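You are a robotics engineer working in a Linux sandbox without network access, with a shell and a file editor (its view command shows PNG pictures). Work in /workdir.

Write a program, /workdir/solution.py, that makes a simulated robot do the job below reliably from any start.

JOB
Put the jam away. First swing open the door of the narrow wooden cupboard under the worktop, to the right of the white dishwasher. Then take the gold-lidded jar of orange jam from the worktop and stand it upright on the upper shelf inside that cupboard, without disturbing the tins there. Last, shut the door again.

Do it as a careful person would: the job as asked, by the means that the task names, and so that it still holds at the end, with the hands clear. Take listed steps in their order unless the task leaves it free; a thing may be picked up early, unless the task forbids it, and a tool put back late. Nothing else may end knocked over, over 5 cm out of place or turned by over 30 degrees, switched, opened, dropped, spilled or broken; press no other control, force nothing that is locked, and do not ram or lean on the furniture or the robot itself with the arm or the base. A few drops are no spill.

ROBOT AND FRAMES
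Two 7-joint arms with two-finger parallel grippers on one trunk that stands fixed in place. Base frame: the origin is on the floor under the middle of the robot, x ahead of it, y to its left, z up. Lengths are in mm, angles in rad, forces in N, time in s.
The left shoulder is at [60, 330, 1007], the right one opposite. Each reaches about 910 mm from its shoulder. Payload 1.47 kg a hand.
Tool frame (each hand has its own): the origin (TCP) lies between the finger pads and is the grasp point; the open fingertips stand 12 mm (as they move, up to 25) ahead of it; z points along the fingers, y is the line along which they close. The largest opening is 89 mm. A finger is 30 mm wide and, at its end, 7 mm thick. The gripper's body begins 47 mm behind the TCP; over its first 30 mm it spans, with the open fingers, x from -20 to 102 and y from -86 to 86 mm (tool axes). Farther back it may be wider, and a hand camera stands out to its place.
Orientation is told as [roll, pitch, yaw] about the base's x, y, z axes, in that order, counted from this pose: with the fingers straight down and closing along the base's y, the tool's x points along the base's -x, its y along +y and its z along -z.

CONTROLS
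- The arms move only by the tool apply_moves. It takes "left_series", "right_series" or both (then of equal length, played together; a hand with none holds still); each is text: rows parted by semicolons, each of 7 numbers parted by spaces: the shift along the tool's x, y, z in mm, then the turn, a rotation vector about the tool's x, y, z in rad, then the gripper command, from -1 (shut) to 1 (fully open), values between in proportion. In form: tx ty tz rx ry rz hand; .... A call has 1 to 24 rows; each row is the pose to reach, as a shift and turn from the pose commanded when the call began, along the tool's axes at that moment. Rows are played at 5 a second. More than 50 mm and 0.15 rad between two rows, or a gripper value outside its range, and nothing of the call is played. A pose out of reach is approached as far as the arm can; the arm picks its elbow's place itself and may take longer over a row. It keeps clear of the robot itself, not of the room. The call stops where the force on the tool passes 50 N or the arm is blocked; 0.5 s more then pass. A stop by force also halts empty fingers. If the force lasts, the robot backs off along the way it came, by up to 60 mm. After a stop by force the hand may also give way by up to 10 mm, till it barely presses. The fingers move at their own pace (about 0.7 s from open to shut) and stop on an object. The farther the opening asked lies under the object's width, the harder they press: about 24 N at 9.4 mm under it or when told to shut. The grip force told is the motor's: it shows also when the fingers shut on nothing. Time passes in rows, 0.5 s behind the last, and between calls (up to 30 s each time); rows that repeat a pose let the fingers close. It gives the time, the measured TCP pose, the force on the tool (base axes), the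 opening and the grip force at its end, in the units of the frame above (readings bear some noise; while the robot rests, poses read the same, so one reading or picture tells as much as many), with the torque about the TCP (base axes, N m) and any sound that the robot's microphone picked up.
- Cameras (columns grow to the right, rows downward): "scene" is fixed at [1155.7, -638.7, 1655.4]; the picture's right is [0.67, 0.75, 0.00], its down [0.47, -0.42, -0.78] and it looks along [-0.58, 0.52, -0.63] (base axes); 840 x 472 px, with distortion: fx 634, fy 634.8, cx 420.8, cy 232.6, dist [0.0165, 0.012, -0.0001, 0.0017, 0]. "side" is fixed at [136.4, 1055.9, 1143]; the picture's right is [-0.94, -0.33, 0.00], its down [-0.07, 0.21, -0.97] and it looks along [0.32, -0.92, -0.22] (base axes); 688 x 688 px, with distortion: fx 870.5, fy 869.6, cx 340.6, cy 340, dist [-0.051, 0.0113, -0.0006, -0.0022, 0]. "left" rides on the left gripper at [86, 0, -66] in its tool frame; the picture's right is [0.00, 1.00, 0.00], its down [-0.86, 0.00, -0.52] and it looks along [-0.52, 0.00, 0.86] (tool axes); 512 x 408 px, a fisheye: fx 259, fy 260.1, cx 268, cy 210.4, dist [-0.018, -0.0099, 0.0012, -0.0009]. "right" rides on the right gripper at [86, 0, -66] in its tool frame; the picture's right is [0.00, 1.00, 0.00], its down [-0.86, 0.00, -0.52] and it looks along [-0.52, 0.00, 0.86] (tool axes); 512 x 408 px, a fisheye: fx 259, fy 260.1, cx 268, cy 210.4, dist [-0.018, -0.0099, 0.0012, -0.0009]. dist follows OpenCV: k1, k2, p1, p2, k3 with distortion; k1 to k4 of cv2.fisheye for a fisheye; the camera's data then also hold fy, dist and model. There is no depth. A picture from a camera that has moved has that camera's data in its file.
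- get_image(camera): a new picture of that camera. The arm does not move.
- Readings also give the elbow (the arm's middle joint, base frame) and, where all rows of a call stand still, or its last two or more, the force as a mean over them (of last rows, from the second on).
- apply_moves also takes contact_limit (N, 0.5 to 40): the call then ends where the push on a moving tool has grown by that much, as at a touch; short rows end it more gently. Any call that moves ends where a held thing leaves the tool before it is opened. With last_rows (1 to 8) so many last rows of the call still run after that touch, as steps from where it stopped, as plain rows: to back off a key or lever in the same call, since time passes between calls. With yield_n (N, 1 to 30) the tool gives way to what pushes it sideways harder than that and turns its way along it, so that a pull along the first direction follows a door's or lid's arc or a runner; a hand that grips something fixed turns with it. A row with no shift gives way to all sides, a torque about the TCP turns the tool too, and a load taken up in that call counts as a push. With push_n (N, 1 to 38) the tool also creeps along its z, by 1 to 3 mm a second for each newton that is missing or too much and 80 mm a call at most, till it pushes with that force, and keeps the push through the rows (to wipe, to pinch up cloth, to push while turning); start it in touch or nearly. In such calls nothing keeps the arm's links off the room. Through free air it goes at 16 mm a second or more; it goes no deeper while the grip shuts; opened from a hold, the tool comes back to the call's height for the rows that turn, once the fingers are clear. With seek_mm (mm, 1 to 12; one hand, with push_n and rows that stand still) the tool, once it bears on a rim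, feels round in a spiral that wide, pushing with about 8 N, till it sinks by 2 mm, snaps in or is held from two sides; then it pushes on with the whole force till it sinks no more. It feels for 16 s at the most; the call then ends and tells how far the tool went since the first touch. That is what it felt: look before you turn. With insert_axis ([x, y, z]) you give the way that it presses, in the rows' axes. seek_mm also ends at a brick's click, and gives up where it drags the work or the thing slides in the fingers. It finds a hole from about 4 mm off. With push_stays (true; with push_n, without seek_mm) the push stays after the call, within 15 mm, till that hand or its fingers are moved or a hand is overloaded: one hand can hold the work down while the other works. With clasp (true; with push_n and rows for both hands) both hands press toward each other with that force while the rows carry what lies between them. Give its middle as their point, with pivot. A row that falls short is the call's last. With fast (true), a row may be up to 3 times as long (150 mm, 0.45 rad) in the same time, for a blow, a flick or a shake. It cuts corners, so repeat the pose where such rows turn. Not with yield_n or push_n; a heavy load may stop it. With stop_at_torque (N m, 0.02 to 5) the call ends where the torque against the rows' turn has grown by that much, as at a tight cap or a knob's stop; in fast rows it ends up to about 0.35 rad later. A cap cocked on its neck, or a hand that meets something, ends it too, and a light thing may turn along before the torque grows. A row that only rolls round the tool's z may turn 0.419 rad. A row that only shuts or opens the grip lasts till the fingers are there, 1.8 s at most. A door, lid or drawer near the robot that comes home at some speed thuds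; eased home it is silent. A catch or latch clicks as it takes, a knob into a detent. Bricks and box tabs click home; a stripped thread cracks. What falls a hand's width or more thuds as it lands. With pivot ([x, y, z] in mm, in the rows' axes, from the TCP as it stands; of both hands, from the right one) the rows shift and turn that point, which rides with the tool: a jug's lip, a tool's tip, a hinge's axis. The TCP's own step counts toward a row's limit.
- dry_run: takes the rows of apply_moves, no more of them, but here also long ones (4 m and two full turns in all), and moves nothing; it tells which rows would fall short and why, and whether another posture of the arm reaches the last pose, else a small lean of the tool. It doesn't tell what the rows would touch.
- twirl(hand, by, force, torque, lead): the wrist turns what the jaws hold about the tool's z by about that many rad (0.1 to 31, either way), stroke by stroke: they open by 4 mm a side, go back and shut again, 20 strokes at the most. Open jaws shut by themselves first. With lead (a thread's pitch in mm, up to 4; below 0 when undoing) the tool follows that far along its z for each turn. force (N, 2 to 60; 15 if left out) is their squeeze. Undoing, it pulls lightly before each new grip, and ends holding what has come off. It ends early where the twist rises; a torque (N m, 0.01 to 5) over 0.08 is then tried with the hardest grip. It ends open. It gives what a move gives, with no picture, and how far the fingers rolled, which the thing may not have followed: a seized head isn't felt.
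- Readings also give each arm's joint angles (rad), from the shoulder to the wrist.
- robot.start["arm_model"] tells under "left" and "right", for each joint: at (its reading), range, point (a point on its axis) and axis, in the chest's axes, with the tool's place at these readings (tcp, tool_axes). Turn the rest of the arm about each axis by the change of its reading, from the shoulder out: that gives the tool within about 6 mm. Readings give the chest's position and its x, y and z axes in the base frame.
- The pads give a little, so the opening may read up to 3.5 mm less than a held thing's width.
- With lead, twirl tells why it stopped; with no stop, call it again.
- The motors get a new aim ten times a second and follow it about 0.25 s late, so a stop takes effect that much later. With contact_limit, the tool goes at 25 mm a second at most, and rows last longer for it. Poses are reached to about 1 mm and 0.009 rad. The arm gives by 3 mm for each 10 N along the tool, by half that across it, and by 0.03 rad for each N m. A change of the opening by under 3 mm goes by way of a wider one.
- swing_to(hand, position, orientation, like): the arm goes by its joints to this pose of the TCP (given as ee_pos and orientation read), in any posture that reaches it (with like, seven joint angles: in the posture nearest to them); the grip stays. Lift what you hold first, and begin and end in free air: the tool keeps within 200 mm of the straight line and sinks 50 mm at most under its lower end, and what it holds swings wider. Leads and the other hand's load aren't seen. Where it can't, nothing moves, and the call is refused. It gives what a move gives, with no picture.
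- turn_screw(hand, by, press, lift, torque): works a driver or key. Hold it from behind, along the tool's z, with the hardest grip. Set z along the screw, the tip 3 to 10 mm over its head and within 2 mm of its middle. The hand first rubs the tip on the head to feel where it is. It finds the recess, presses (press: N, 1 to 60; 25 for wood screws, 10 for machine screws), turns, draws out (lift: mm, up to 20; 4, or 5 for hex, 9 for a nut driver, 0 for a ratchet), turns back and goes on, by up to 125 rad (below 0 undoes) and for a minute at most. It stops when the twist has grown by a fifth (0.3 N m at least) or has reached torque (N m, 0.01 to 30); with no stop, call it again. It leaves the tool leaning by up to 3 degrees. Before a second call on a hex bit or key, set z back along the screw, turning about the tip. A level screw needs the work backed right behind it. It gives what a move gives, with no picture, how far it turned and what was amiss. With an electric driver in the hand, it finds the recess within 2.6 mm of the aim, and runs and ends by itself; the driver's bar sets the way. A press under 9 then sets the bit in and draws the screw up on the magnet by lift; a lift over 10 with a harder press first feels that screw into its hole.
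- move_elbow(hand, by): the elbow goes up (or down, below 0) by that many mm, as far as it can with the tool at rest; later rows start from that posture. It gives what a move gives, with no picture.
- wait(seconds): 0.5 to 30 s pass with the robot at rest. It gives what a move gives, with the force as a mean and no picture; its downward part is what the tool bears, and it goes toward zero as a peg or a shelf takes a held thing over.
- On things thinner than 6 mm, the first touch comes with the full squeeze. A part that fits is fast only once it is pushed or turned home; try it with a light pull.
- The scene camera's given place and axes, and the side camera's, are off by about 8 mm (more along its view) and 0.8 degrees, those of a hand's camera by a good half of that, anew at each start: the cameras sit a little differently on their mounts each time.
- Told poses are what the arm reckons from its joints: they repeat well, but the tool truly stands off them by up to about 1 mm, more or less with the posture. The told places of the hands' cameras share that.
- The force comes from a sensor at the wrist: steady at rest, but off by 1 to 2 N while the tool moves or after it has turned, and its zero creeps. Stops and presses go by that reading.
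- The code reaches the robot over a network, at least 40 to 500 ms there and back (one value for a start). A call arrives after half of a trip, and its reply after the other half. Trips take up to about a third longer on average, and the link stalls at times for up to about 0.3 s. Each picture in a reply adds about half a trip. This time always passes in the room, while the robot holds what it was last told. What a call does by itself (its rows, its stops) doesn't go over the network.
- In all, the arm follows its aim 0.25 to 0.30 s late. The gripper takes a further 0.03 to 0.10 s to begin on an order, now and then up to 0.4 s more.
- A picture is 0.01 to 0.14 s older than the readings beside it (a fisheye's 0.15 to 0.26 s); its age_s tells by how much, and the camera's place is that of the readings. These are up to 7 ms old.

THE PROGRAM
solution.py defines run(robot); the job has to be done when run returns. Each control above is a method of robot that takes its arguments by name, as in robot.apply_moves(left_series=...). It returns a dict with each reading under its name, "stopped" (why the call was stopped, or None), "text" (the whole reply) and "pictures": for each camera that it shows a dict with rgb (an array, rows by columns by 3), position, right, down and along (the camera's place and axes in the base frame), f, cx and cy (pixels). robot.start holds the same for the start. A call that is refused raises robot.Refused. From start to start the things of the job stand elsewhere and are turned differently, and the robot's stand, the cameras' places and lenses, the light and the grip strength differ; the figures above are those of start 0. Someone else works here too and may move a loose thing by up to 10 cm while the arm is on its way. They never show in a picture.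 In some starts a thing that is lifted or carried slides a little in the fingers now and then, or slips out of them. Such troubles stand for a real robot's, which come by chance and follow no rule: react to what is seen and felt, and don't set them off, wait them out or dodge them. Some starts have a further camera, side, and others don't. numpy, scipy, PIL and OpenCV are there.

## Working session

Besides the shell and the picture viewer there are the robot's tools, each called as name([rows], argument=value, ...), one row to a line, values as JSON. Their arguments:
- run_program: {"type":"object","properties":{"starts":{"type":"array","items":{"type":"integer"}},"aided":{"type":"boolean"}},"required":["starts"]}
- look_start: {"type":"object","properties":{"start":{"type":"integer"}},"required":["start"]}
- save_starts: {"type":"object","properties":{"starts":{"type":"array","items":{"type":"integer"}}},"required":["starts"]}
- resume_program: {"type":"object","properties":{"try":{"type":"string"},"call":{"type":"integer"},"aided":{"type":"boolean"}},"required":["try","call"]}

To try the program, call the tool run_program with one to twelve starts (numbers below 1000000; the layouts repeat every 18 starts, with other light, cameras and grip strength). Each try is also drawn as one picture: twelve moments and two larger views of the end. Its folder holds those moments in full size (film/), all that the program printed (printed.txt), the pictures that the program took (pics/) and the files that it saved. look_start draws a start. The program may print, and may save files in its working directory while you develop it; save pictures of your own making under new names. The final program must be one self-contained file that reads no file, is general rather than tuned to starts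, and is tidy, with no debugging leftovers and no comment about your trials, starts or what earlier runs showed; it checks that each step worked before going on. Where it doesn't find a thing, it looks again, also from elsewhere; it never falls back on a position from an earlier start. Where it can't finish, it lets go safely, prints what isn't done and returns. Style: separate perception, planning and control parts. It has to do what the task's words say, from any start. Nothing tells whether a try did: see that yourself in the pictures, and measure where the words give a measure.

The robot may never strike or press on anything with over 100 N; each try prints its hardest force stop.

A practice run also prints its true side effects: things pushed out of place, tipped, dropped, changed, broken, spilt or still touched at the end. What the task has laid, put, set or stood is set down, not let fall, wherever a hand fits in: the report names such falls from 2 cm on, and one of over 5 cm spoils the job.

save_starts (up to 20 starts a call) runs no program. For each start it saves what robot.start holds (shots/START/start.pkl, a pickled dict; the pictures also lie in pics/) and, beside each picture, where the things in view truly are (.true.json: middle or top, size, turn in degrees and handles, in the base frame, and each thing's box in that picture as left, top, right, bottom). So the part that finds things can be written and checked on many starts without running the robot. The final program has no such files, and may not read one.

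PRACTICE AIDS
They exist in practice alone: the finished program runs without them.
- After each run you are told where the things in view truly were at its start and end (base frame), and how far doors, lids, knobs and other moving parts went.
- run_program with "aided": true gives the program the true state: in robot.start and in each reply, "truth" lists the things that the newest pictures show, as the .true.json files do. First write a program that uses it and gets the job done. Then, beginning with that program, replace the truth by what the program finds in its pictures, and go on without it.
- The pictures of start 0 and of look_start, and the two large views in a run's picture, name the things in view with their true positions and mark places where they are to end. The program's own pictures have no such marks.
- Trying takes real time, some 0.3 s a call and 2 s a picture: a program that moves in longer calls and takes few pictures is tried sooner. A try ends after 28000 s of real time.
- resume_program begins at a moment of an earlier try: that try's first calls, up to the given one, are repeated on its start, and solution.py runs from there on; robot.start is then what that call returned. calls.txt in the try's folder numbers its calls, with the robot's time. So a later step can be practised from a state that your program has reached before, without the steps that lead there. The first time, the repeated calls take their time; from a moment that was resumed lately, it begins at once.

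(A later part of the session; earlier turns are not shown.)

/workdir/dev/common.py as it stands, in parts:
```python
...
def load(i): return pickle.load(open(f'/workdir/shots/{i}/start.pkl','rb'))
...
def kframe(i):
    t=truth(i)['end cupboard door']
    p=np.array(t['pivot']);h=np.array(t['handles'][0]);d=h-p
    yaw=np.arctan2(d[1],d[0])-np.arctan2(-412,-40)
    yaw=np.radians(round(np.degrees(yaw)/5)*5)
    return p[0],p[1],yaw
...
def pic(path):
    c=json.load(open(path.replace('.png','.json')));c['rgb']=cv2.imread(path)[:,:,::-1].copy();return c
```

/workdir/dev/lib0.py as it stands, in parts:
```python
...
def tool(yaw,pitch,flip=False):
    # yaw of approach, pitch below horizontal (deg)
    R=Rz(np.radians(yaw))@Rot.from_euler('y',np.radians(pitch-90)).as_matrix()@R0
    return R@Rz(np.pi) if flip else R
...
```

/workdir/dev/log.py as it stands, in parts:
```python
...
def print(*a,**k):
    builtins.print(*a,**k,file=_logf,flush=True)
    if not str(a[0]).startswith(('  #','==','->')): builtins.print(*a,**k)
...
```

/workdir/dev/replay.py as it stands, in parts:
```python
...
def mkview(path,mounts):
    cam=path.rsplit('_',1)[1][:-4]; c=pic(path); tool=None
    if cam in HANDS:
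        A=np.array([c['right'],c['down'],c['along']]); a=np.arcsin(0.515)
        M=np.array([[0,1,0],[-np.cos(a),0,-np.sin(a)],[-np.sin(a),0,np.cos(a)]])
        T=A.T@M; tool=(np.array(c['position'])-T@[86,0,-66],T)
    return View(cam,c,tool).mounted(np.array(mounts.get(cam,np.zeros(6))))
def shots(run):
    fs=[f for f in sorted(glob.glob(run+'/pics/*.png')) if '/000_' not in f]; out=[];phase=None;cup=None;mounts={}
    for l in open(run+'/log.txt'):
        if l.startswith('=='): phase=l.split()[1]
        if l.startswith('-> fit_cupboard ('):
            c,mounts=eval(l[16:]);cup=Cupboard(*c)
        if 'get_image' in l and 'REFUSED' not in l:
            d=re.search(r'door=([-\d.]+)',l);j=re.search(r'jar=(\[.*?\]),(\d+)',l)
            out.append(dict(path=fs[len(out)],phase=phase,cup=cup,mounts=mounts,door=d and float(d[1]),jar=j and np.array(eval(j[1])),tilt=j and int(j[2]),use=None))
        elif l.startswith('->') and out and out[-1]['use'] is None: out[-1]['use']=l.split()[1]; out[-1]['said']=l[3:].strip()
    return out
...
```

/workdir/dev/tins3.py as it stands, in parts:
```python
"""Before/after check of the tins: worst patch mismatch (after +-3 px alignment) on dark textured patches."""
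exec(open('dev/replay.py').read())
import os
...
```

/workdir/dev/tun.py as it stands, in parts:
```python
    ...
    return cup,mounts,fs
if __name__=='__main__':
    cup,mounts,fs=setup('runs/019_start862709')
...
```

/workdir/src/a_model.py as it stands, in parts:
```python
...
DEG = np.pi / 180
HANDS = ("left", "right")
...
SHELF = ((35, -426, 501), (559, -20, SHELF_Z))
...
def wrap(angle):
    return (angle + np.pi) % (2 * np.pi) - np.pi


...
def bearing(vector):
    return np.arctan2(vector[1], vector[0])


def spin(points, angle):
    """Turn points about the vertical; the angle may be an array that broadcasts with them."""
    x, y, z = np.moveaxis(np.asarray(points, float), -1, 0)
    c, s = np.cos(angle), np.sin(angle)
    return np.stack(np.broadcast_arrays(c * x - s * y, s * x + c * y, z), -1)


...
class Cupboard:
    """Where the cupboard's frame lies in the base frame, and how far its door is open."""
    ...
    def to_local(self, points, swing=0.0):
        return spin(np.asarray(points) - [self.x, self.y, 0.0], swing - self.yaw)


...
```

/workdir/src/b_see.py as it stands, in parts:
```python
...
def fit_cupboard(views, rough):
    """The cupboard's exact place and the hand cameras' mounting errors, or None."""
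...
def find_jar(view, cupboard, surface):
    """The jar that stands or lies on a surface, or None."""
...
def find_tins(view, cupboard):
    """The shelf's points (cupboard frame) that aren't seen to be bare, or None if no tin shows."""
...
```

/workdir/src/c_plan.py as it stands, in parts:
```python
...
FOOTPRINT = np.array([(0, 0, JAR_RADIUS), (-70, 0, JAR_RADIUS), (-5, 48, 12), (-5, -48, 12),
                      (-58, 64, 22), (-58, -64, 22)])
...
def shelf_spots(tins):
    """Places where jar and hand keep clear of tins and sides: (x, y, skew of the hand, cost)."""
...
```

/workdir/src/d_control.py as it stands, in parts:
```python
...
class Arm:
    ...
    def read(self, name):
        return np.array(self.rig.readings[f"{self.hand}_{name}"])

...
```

View /tmp/m.png

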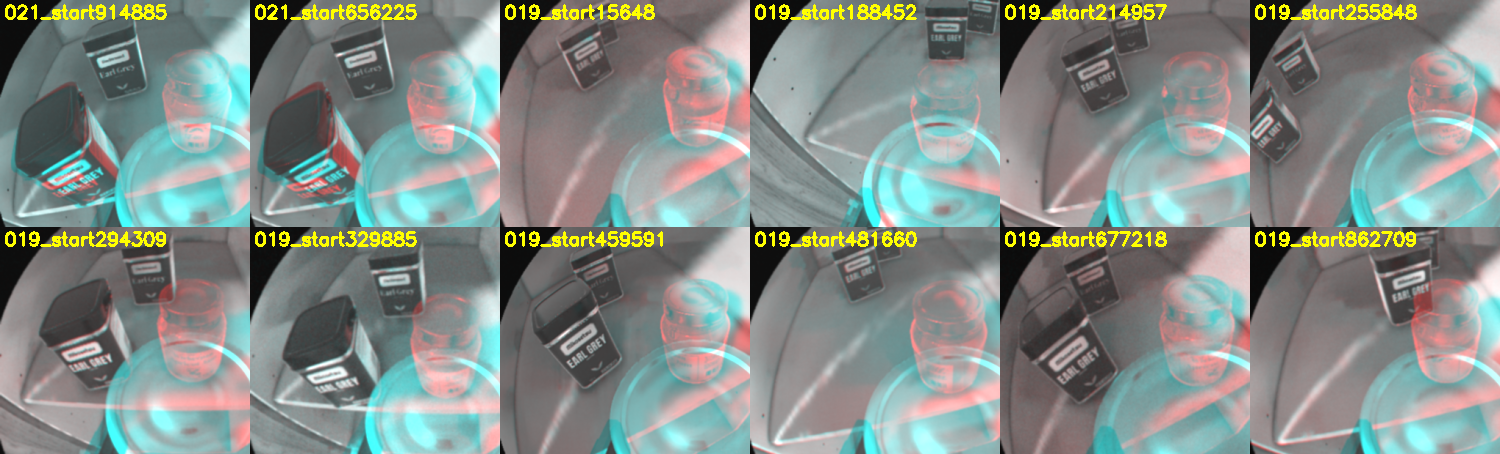

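```bash
cd /workdir && cat > dev/tgap.py <<'E'
exec(open('dev/replay.py').read())
import os
os.chdir('dev')
from common import kframe
K={l:kframe(l) for l in range(18)}; os.chdir('..')
def setup(run):
    n=int(run.split('start')[1]); cup=Cupboard(*K[n%18])
    fs=sorted(glob.glob(run+'/pics/*.png'))
    first=[f for f in fs if '/000_' in f and f[:-4].endswith(HANDS)]; fs=[f for f in fs if '/000_' not in f and f[:-4].endswith(HANDS)]
    cup,mounts=fit_cupboard([mkview(f,{}) for f in first+fs[:2]],cup)
    look=[f for f in fs if cup.to_local(pic(f)['position'])[2]<850]
    return cup,mounts,look
if __name__=='__main__':
  ims=[]
  for run in sys.argv[1:]:
    cup,mounts,look=setup(run)
    tins=find_tins(mkview(look[0],mounts),cup); v=mkview(look[-1],mounts); j=cup.to_local(find_jar(v,cup,SHELF).foot)
    skew=wrap(bearing(v.tool[1][:,2])-cup.yaw); dip=np.arcsin(-v.tool[1][2,2])
    print(run[5:],j[:2],'skew',round(skew/DEG),'dip',round(dip/DEG),[(x,y,round(s/DEG),round(float(c),1)) for x,y,s,c in shelf_spots(tins)][:8])
    im=np.full((330,330,3),255,np.uint8); P=lambda p:(int(-p[1]-120),int(260-p[0]))
    for t in tins: cv2.circle(im,P(t),2,(90,90,90),-1)
    cv2.rectangle(im,P(SHELF[0]),P(SHELF[1]),(0,0,0));cv2.line(im,P((18,-430)),P((300,-430)),(255,0,0),2)
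    for m,r in zip(spin(FOOTPRINT*[1,1,0],skew)+j,FOOTPRINT[:,2]): cv2.circle(im,P(m),int(r),(0,0,255))
    cv2.putText(im,run[14:],(4,16),0,.5,(0,120,0),2); ims.append(im)
  cv2.imwrite('/tmp/m.png',np.hstack(ims))
E
OMP_NUM_THREADS=1 python3 dev/tgap.py runs/021_start656225 runs/021_start174671 runs/020_start1961 runs/023_start948499; python3 - <<'E'
import json,glob
seen=set()
for f in sorted(glob.glob('/workdir/shots/*/pics/*.true.json')+glob.glob('/workdir/runs/00[2-8]*/pics/*.true.json')):
    d=json.load(open(f)); d=d if isinstance(d,list) else d.get('things',d)
    for t in d:
        if isinstance(t,dict) and 'tin' in t['name'].split() and t['name'] not in seen: seen.add(t['name']);print(f[9:],t)
E
ls runs/021_start656225/film; grep -n -E 'get_image|contact' runs/021_start656225/calls.txt | cut -c1-70 | tail -12
```

```text
021_start656225 [  97.4 -345.3] skew -15 dip 30 [(96, -345, -15, 7.2), (96, -325, 15, 6.9), (96, -220, -30, 4.7), (96, -220, -15, 6.7), (96, -200, 15, 5.3), (83, -345, -30, 7.3), (83, -345, -15, 7.9), (83, -335, 0, 7.1)]
021_start174671 [  96.2 -345. ] skew -15 dip 30 [(96, -345, -15, 6.1), (96, -340, 0, 6.7), (96, -325, 15, 6.1), (96, -210, -30, 5.4), (96, -220, -15, 6.6), (96, -200, 15, 6.4), (83, -345, -30, 6.3), (83, -345, -15, 6.5)]
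00_0s.png
01_21s.png
02_39s.png
03_53s.png
04_73s.png
05_95s.png
06_121s.png
07_148s.png
08_175s.png
09_199s.png
10_236s.png
11_274s.png
44:44 102.1 s get_image
50:50 112.1 s get_image
59:59 131.9 s get_image
61:61 138.2 s get_image
63:63 142.6 s get_image
67:67 151.3 s get_image
76:76 166.3 s get_image
84:84 180.5 s get_image
96:96 203.4 s get_image
106:106 229.0 s get_image
113:113 242.2 s get_image
125:125 273.6 s get_imageTraceback (most recent call last):
  File "/workdir/dev/tgap.py", line 19, in <module>
    print(run[5:],j[:2],'skew',round(skew/DEG),'dip',round(dip/DEG),[(x,y,round(s/DEG),round(float(c),1)) for x,y,s,c in shelf_spots(tins)][:8])
                                                                                                                         ~~~~~~~~~~~^^^^^^
  File "<string>", line 738, in shelf_spots
  File "<string>", line 738, in <genexpr>
  File "<string>", line 732, in rated
  File "<string>", line 618, in ball_distance
TypeError: 'NoneType' object is not subscriptable
```

View /tmp/m.png

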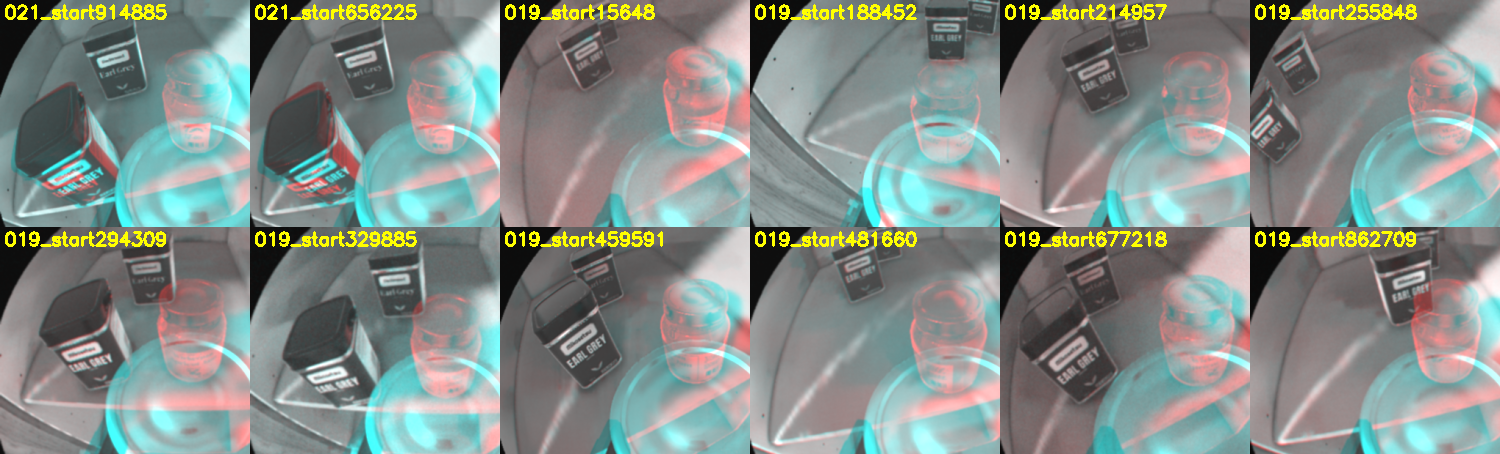

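```bash
cd /workdir && ls && ls runs | tail -60 && cat src/c_plan.py
```

```text
dev
pics
runs
shots
solution.py
src
start0
017_start43
017_start44
017_start48
017_start49
017_start51
018_start38
018_start40
018_start46
018_start52
018_start54
018_start61
019_start15648
019_start188452
019_start214957
019_start255848
019_start294309
019_start329885
019_start459591
019_start481660
019_start677218
019_start862709
019_start898977
019_start903458
020_start132953
020_start138764
020_start163885
020_start1961
020_start219730
020_start524924
020_start5671
020_start728561
020_start729108
020_start85039
020_start913834
020_start940530
021_start174013
021_start174671
021_start208650
021_start226048
021_start303458
021_start328987
021_start565516
021_start656225
021_start710856
021_start811271
021_start914885
021_start918777
022_start188452
022_start214957
022_start862709
023_start218012
023_start224198
023_start533191
023_start533832
023_start549484
023_start599240
023_start660519
023_start693077
023_start921741
023_start948499
# ======================================================================================
# Planning
# ======================================================================================

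AJAR, WIDE_OPEN = 27 * DEG, 95 * DEG
SKEWS = np.array([-30, -15, 0, 15]) * DEG        # of the hand from square to door or cupboard
TRAVEL_Z = 1070.0           # the tool crosses the room at this height or more
AISLE = -105.0              # the cupboard x at which the tool passes the worktop's edge
DOORWAY_Z = 720.0           # the height at which it turns from there into the cupboard
GRIP_HEIGHT = 52.0          # of the pads over the jar's bottom
GRIP_AHEAD = 7.0            # of the jar's axis before the TCP, to keep the palm off the lid
LIFT = 48.0                 # of the jar over the worktop on its way out
HOVER = 18.0                # of the jar over the shelf on its way in
SPOT_DEPTHS = (96, 83)      # of the jar's axis behind the door's face, once it stands there
TIP_SIGHT = 43 * DEG        # between the fingers and the hand camera's line of sight to their tips

# Balls that cover the hand: x, y, z in the tool frame, and the radius.
FINGER_BALLS = np.array([(0, 50, 0, 20), (0, -50, 0, 20), (0, 0, 0, 30)], float)
HAND_BALLS = np.array([(0, 64, -56, 22), (0, -64, -56, 22), (0, 20, -82, 37), (0, -20, -82, 37),
                       (0, 0, -135, 42), (-44, 0, -98, 27), (88, 0, -74, 23), (55, 0, -100, 12),
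                       (0, 0, -190, 42), (0, 0, -245, 48)], float)
# Circles that cover the held jar and the hand, seen from above: ahead, aside and the radius.
FOOTPRINT = np.array([(0, 0, JAR_RADIUS), (-70, 0, JAR_RADIUS), (-5, 48, 12), (-5, -48, 12),
                      (-58, 64, 22), (-58, -64, 22)])
# Balls that cover the left arm when it points straight up (the right arm is its mirror image):
# the joint that carries the ball, its x, y, z from that joint's point, and the radius.
ARM_BALLS = np.array([(4, 0, -22, 0, 50), (4, 0, 50, 0, 50), (4, 0, 50, -65, 46),
                      (3, -78, 0, 230, 58), (3, -78, 0, 160, 56), (3, -78, 10, 95, 56),
                      (3, -80, 72, 85, 56), (3, -40, 70, 45, 55), (2, 52, 68, 0, 55),
                      (2, 52, -25, 0, 55), (2, 15, -15, -55, 58), (1, 0, 0, 170, 55),
                      (1, 0, -78, 105, 56), (1, 0, -78, 30, 58)])
SHOULDER_RADIUS, COLUMN_RADIUS = 100.0, 60.0


class Kinematics:
    """One arm's geometry.  Its methods take whole arrays of postures at once."""

    def __init__(self, model, chest):
        self.at = np.array(model["at"])
        self.low, self.high = np.array(model["range"]).T
        self.points = np.array(model["point"]) + chest
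        self.axes = unit(np.array(model["axis"]))
        self.tcp = np.array(model["tcp"]) + chest
        self.tool = np.array(model["tool_axes"]).T
        self.shoulder = self.points[0]
        self.radii = np.r_[FINGER_BALLS[:, 3], HAND_BALLS[:, 3], ARM_BALLS[:, 4]]
        self.carriers = np.r_[[6] * (len(self.radii) - len(ARM_BALLS)), ARM_BALLS[:, 0]]
        upright = self.forward(np.zeros((1, 7)))[3][0, ARM_BALLS[:, 0]]
        mirror = [1, np.sign(self.shoulder[1]), 1]
        self.offsets = np.einsum("bji,bj->bi", upright, ARM_BALLS[:, 1:4] * mirror)

    def forward(self, joints):
        """TCP, tool axes, joint points and the links' turns for an (n, 7) array of postures."""
        turn = np.broadcast_to(np.eye(3), (len(joints), 3, 3))
        shift = np.zeros((len(joints), 3))
        points, turns = [], []
        for point, axis, angle in zip(self.points, self.axes, (joints - self.at).T):
            points.append(turn @ point + shift)
            turn = turn @ Rotation.from_rotvec(angle[:, None] * axis).as_matrix()
            shift = points[-1] - turn @ point
            turns.append(turn)
        return turn @ self.tcp + shift, turn @ self.tool, np.stack(points, 1), np.stack(turns, 1)

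    def reach(self, joints, poses, rounds=3):
        """The postures nearest to `joints` that reach nearby poses, and their misses in mm."""
        goal = tool_axes(poses)
        for _ in range(rounds):
            tcp, tool, points, turns = self.forward(joints)
            axes = (turns @ self.axes[..., None])[..., 0]
            twist = Rotation.from_matrix(goal @ tool.transpose(0, 2, 1)).as_rotvec()
            error = np.c_[(poses[:, :3] - tcp) / 1000, twist]
            rates = np.concatenate([np.cross(axes, (tcp[:, None] - points) / 1000), axes], 2)
            gram = rates.transpose(0, 2, 1) @ rates + 1e-5 * np.eye(6)
            step = (rates @ np.linalg.solve(gram, error[..., None]))[..., 0]
            joints = joints + step.clip(-0.4, 0.4)
        return joints, 1000 * np.linalg.norm(error * [1, 1, 1, 0.2, 0.2, 0.2], axis=1)

    def slack(self, joints):
        """How far each posture is from its nearest joint limit."""
        return np.minimum(joints - self.low, self.high - joints).min(-1)

    def balls(self, joints):
        """The middles of the balls that cover fingers, hand and arm, in the order of radii."""
        tcp, tool, points, turns = self.forward(joints)
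        hand = tcp[:, None] + np.r_[FINGER_BALLS, HAND_BALLS][:, :3] @ tool.transpose(0, 2, 1)
        links = ARM_BALLS[:, 0]
        arm = points[:, links] + (turns[:, links] @ self.offsets[..., None])[..., 0]
        return np.concatenate([hand, arm], 1)


def box_distance(points, boxes):
    """The distance of each point from the nearest of the boxes."""
    nearest = np.inf
    for low, high in boxes:
        outside = points - points.clip(low, high)
        nearest = np.minimum(nearest, np.einsum("...k,...k", outside, outside))
    return np.sqrt(nearest)


def ball_distance(points, middles, radii):
    """The distance of each point from the nearest of the balls."""
    apart = points[..., None, :] - middles
    return (np.sqrt(np.einsum("...k,...k", apart, apart)) - radii).min(-1)


@dataclass
class Leg:
    """A stretch of a route."""
    poses: list
    handles: str = None             # what the fingers work on: "door" or "jar"
    door: float = None              # the door's angle at the end, if this leg swings it


@dataclass
class Route:
    """One way to do a step: named legs in their order, and how unwelcome this way is."""
    hand: str
    legs: dict
    cost: float = 0.0
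    number: int = None              # its place among the routes that it was chosen from
    posture: np.ndarray = None      # the joint angles to begin it in

    def __getitem__(self, name):
        return self.legs[name].poses

    @property
    def waypoints(self):
        """Its poses, with the door's arc thinned out."""
        return [pose for leg in self.legs.values()
                for pose in (leg.poses if leg.door is None else leg.poses[::-2][::-1])]


def overhead(pose):
    return np.r_[pose[:2], max(pose[2], TRAVEL_Z), pose[3:]]


def way_out(cupboard, pose):
    """Poses that lead out from under the worktop and up to where the tool can travel."""
    x, y, z = cupboard.to_local(pose[:3])
    if z < WORKTOP_Z:
        pose = np.r_[cupboard.to_base([min(x, AISLE), y, max(z, DOORWAY_Z)]), pose[3:]]
    return [pose, overhead(pose)]


def swing_angles(start, end):
    return np.linspace(start, end, int(abs(end - start) / (4 * DEG)) + 2)


def handle_routes(cupboard, end):
    """Ways to take the door by its handle and swing it to the angle `end`."""
    def holding(angle, skew, tilt):
        return np.r_[cupboard.to_base(HANDLE - [6, 0, 0], angle),
                     cupboard.yaw - angle + skew, tilt]

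    def before(pose):
        return shifted(pose, 60 * UP - 70 * heading(pose[3]))

    angles = swing_angles(cupboard.door, end)
    for hand, first, last, tilt in product(HANDS, SKEWS, SKEWS, (-40 * DEG, -50 * DEG)):
        arc = [holding(angle, skew, tilt)
               for angle, skew in zip(angles, np.linspace(first, last, len(angles)))]
        above = [np.r_[overhead(before(pose))[:4], -15 * DEG] for pose in (arc[0], arc[-1])]
        yield Route(hand, {"come": Leg([above[0], before(arc[0])]),
                           "take": Leg(arc[:1], "door"),
                           "swing": Leg(arc[1:], "door", end),
                           "free": Leg([before(arc[-1])], "door"),
                           "leave": Leg([above[1]])},
                    cost=2 * (abs(first) + abs(last) + abs(last - first)))


def edge_routes(cupboard, end):
    """Ways to set the fingers astride the open door's top edge and swing it to `end`.

    They begin and end a little beside the door, where the hand's camera sees its face.
    """
    angles = swing_angles(cupboard.door, end)
    for hand, radius, side, tilt in product(HANDS, (280, 340, 400), (-1, 1),
                                            np.array([-20, 0, 20]) * DEG):
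        edge = [DOOR_THICKNESS / 2, -radius, DOOR_TOP - 4]
        arc = [np.r_[cupboard.to_base(edge, angle), cupboard.yaw - angle + side * np.pi / 2, tilt]
               for angle in angles]
        yield Route(hand, {"come": Leg([overhead(arc[:4][-1]), shifted(arc[0], 90 * UP)]),
                           "take": Leg(arc[:1], "door"),
                           "swing": Leg(arc[1:], "door", end),
                           "free": Leg([shifted(arc[-1], 90 * UP)], "door"),
                           "leave": Leg([overhead(arc[-4:][0])])},
                    cost=2 * abs(tilt) + abs(radius - 340) / 200)


def look_routes(places, ends):
    """Ways to look from one of the places, past the fingers, at a stretch between two ends."""
    for hand, place, on_top in product(HANDS, places, (False, True)):
        sights = ends - place
        yaw = bearing(sights.mean(0))
        near_dip, far_dip = np.arctan2(-sights[:, 2], sights @ heading(yaw))
        if on_top:
            pose = np.r_[place, yaw + np.pi, min(np.pi / 2 + TIP_SIGHT - near_dip, 70 * DEG)]
        else:
            pose = np.r_[place, yaw, far_dip + TIP_SIGHT - np.pi / 2]
        yield Route(hand, {"come": Leg([overhead(pose), pose]), "leave": Leg([overhead(pose)])})


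def park_routes(hand):
    """Ways to hold a hand out at its own side, where the other has room to work."""
    side = 1 if hand == "left" else -1
    for (x, y), yaw in product(((300, 560), (340, 520)), np.arange(0, 360, 45) * DEG):
        yield Route(hand, {"come": Leg([np.array([x, side * y, 1180, yaw, 0])])},
                    cost=(560 - y) / 40)


def shelf_spots(tins):
    """Places where jar and hand keep clear of tins and sides: (x, y, skew of the hand, cost)."""
    def rated(x, y, skew):
        middles = spin(FOOTPRINT * [1, 1, 0], skew) + [x, y, SHELF_Z]
        to_sides = np.minimum(middles[:, 1] - SHELF[0][1], SHELF[1][1] - middles[:, 1])
        gap = min(ball_distance(tins, middles, FOOTPRINT[:, 2]).min(initial=50),
                  (to_sides - FOOTPRINT[:, 2]).min() + 5)
        cost = abs(skew) + 8 * (1 - gap / 50) ** 2 + (max(SPOT_DEPTHS) - x) / 15
        return x, y, skew, cost if gap > 2 else np.inf

    stretches = range(-315, -350, -5), range(-260, -90, 10)
    spots = [min((rated(x, y, skew) for y in stretch), key=lambda spot: spot[3])
             for x, stretch, skew in product(SPOT_DEPTHS, stretches, SKEWS)]
    return [spot for spot in spots if np.isfinite(spot[3])]


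def holding_jar(middle, yaw, tilt):
    pose = np.r_[middle, yaw, tilt]
    return shifted(pose, -GRIP_AHEAD * tool_axes(pose)[:, 2])


def jar_pickups(jar, shoulder, dip):
    """Legs that take the jar by its body and hold it upright, the fingers dipping by `dip`."""
    middle, facing, tilt = jar.at(GRIP_HEIGHT), bearing(shoulder - jar.foot), np.pi / 2 - dip
    for yaw in facing + np.arange(-60, 61, 20) * DEG:
        if jar.upright:
            grasp = holding_jar(middle, yaw, tilt)
            near, close = (shifted(grasp, back * heading(yaw) + rise * UP)
                           for back, rise in ((90, 50), (54, 20)))
            lift = [shifted(grasp, LIFT * UP)]
        else:
            grasp = holding_jar(middle, yaw + wrap(bearing(-jar.axis) - yaw), -dip)
            near, close = shifted(grasp, 95 * UP), shifted(grasp, 60 * UP)
            raised = np.r_[middle[:2], WORKTOP_Z + GRIP_HEIGHT + LIFT]
            lift = [holding_jar(raised, *turn) for turn in (grasp[3:], (yaw, 0), (yaw, tilt))]
        yield {"come": Leg([overhead(near)]), "near": Leg([near], "jar"),
               "close": Leg([close], "jar"), "take": Leg([grasp], "jar"), "lift": Leg(lift, "jar")}


def jar_routes(cupboard, jar, spots, shoulders):
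    """Ways to take the jar and stand it on one of the spots: (x, y, skew of the hand, cost)."""
    for hand, dip in product(shoulders, np.array([20, 30]) * DEG):
        for pickup, (x, y, skew, cost), extra in product(
                jar_pickups(jar, shoulders[hand], dip), spots, np.array([-25, 0, 25]) * DEG):
            _, _, height, yaw, tilt = pickup["lift"].poses[-1]
            yaw += wrap(cupboard.yaw + skew + np.pi - yaw)
            stand = holding_jar(cupboard.to_base([x, y, SHELF_Z + GRIP_HEIGHT]), yaw, tilt)
            hover = shifted(stand, HOVER * UP)
            mouth = shifted(hover, (x + 25) / np.cos(skew) * heading(yaw) + 25 * UP)
            lane = cupboard.to_local(mouth[:3])[1]
            low, high = (np.r_[cupboard.to_base([AISLE, lane, z]), yaw + extra, tilt]
                         for z in (DOORWAY_Z, height))
            yield Route(hand, {**pickup,
                               "carry": Leg([high, low, mouth], "jar"),
                               "enter": Leg([hover], "jar"),
                               "stand": Leg([stand], "jar"),
                               "free": Leg([mouth], "jar"),
                               "leave": Leg([low, overhead(high)], "jar")},
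                        cost=cost + 3 * dip + abs(extra))


class Planner:
    """Plays one arm's routes through on a model of the robot and the room."""

    SAMPLES = 1500
    random = np.random.default_rng(0)

    def __init__(self, arms, hand, cupboard, other_posture=None):
        self.hand, self.arm, self.cupboard = hand, arms[hand], cupboard
        balls = [(arm.shoulder - drop * UP, COLUMN_RADIUS if drop else SHOULDER_RADIUS)
                 for arm in arms.values() for drop in (0, 110, 170, 230)]
        if other_posture is not None:
            other = arms[other_hand(hand)]
            balls += zip(other.balls(other_posture[None])[0], other.radii)
        self.fixed_balls = [np.array(column) for column in zip(*balls)]

    def rank(self, routes, posture):
        """This arm's feasible routes, best first, each with a posture to begin it in."""
        routes = [replace(route, number=number) for number, route in enumerate(routes)
                  if route.hand == self.hand]
        routes *= max(self.SAMPLES // len(routes), 8)
        seeds = self.random.uniform(self.arm.low, self.arm.high, (len(routes), 7))
        seeds[::7] = posture
        starts, miss = self.arm.reach(seeds, np.array([route["come"][0] for route in routes]), 25)
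        starts = wrap(starts)
        usable = np.flatnonzero((miss < 0.5) & (self.arm.slack(starts) > 0.1))
        if not len(usable):
            return []
        costs = self._play([routes[index] for index in usable], starts[usable])
        costs += 0.2 * np.linalg.norm(starts[usable] - posture, axis=1)
        costs += 0.25 * np.linalg.norm((starts[usable] - self.arm.at)[:, :3], axis=1)
        ranked = [replace(routes[index], cost=routes[index].cost + cost, posture=starts[index])
                  for index, cost in zip(usable, costs) if np.isfinite(cost)]
        return sorted(ranked, key=lambda route: route.cost)

    def allows(self, route, posture):
        return np.isfinite(self._play([route], np.array([posture]))[0])

    def joint_path(self, start, goal):
        """Postures that lead from start to goal through free air, or None."""
        spread = np.linspace(0, 1.2, 300)[:, None]
        vias = (start + goal) / 2 + spread * self.random.normal(size=(len(spread), 7))
        vias = vias.clip(self.arm.low + 0.1, self.arm.high - 0.1)
        paths = np.concatenate([np.linspace(start, vias, 20), np.linspace(vias, goal, 20)])
        middles = self.arm.balls(paths.reshape(-1, 7))
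        gaps = self.gaps(middles, self.cupboard.door).reshape(*paths.shape[:2], -1)
        heights = middles[:, :len(FINGER_BALLS), 2].min(1).reshape(paths.shape[:2])
        needed = np.minimum(np.minimum(gaps[0], gaps[-1]) - 5, 30)
        floor = min(heights[0, 0], heights[-1, 0], TRAVEL_Z) - 25
        clear = (gaps > needed).all((0, 2)) & (heights > floor).all(0)
        if not clear.any():
            return None
        lengths = np.linalg.norm(vias - start, axis=1) + np.linalg.norm(goal - vias, axis=1)
        return [start, vias[np.where(clear, lengths, np.inf).argmin()], goal]

    def _play(self, routes, joints):
        """The cost of each route (all of one shape); infinite if it fails or hits something."""
        arm, door = self.arm, self.cupboard.door
        alive = np.arange(len(routes))
        poses = np.array([route["come"][0] for route in routes])
        gaps = np.full((len(routes), len(arm.radii)), np.inf)
        slack, travel = np.full(len(routes), np.inf), np.zeros(len(routes))
        for name, leg in routes[0].legs.items():
            doors = np.linspace(door, door if leg.door is None else leg.door, len(leg.poses) + 1)
            for index in range(len(leg.poses)):
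                goals = np.array([route[name][index] for route in routes])
                steps = int(np.abs((goals - poses)[alive] / [35, 35, 35, 0.15, 0.15]).max()) + 1
                for share in np.arange(1, steps + 1) / steps:
                    door = doors[index] + share * (doors[index + 1] - doors[index])
                    moved, miss = arm.reach(joints[alive], (poses + share * (goals - poses))[alive])
                    stride = np.linalg.norm(moved - joints[alive], axis=1)
                    joints[alive] = moved
                    travel[alive] += stride + 4 * (stride - 0.3).clip(0)
                    slack[alive] = np.minimum(slack[alive], arm.slack(moved))
                    gaps[alive] = np.minimum(gaps[alive],
                                             self.gaps(arm.balls(moved), door, leg.handles))
                    alive = alive[(miss < 2) & (slack[alive] > 0.08) & (gaps[alive] > 4).all(1)]
                    if not len(alive):
                        return np.full(len(routes), np.inf)
                poses = goals
        tightness = ((1 - gaps / 50).clip(0) ** 2).sum(1) + (1 - slack / 0.4).clip(0) ** 2
        costs = np.full(len(routes), np.inf)
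        costs[alive] = (4 * tightness + 0.15 * travel)[alive]
        return costs

    def gaps(self, middles, door, handles=None):
        """The free space round each ball of the arm.  Fingers at work are left out."""
        radii, carriers = self.arm.radii, self.arm.carriers
        room = FURNITURE if handles == "jar" else (*FURNITURE, JAR_SPACE)
        gaps = np.minimum.reduce([
            box_distance(self.cupboard.to_local(middles), room),
            box_distance(self.cupboard.to_local(middles, door), (DOOR, DOOR_HANDLE)),
            box_distance(middles, TRUNK),
            np.where(carriers > 1, ball_distance(middles, *self.fixed_balls), np.inf)])
        wrist, upper_arm = carriers > 3, carriers < 3
        to_own_arm = ball_distance(middles[:, wrist], middles[:, None, upper_arm], radii[upper_arm])
        gaps[:, wrist] = np.minimum(gaps[:, wrist], to_own_arm)
        if handles:
            gaps[:, :len(FINGER_BALLS)] = np.inf
        return gaps - radii
```

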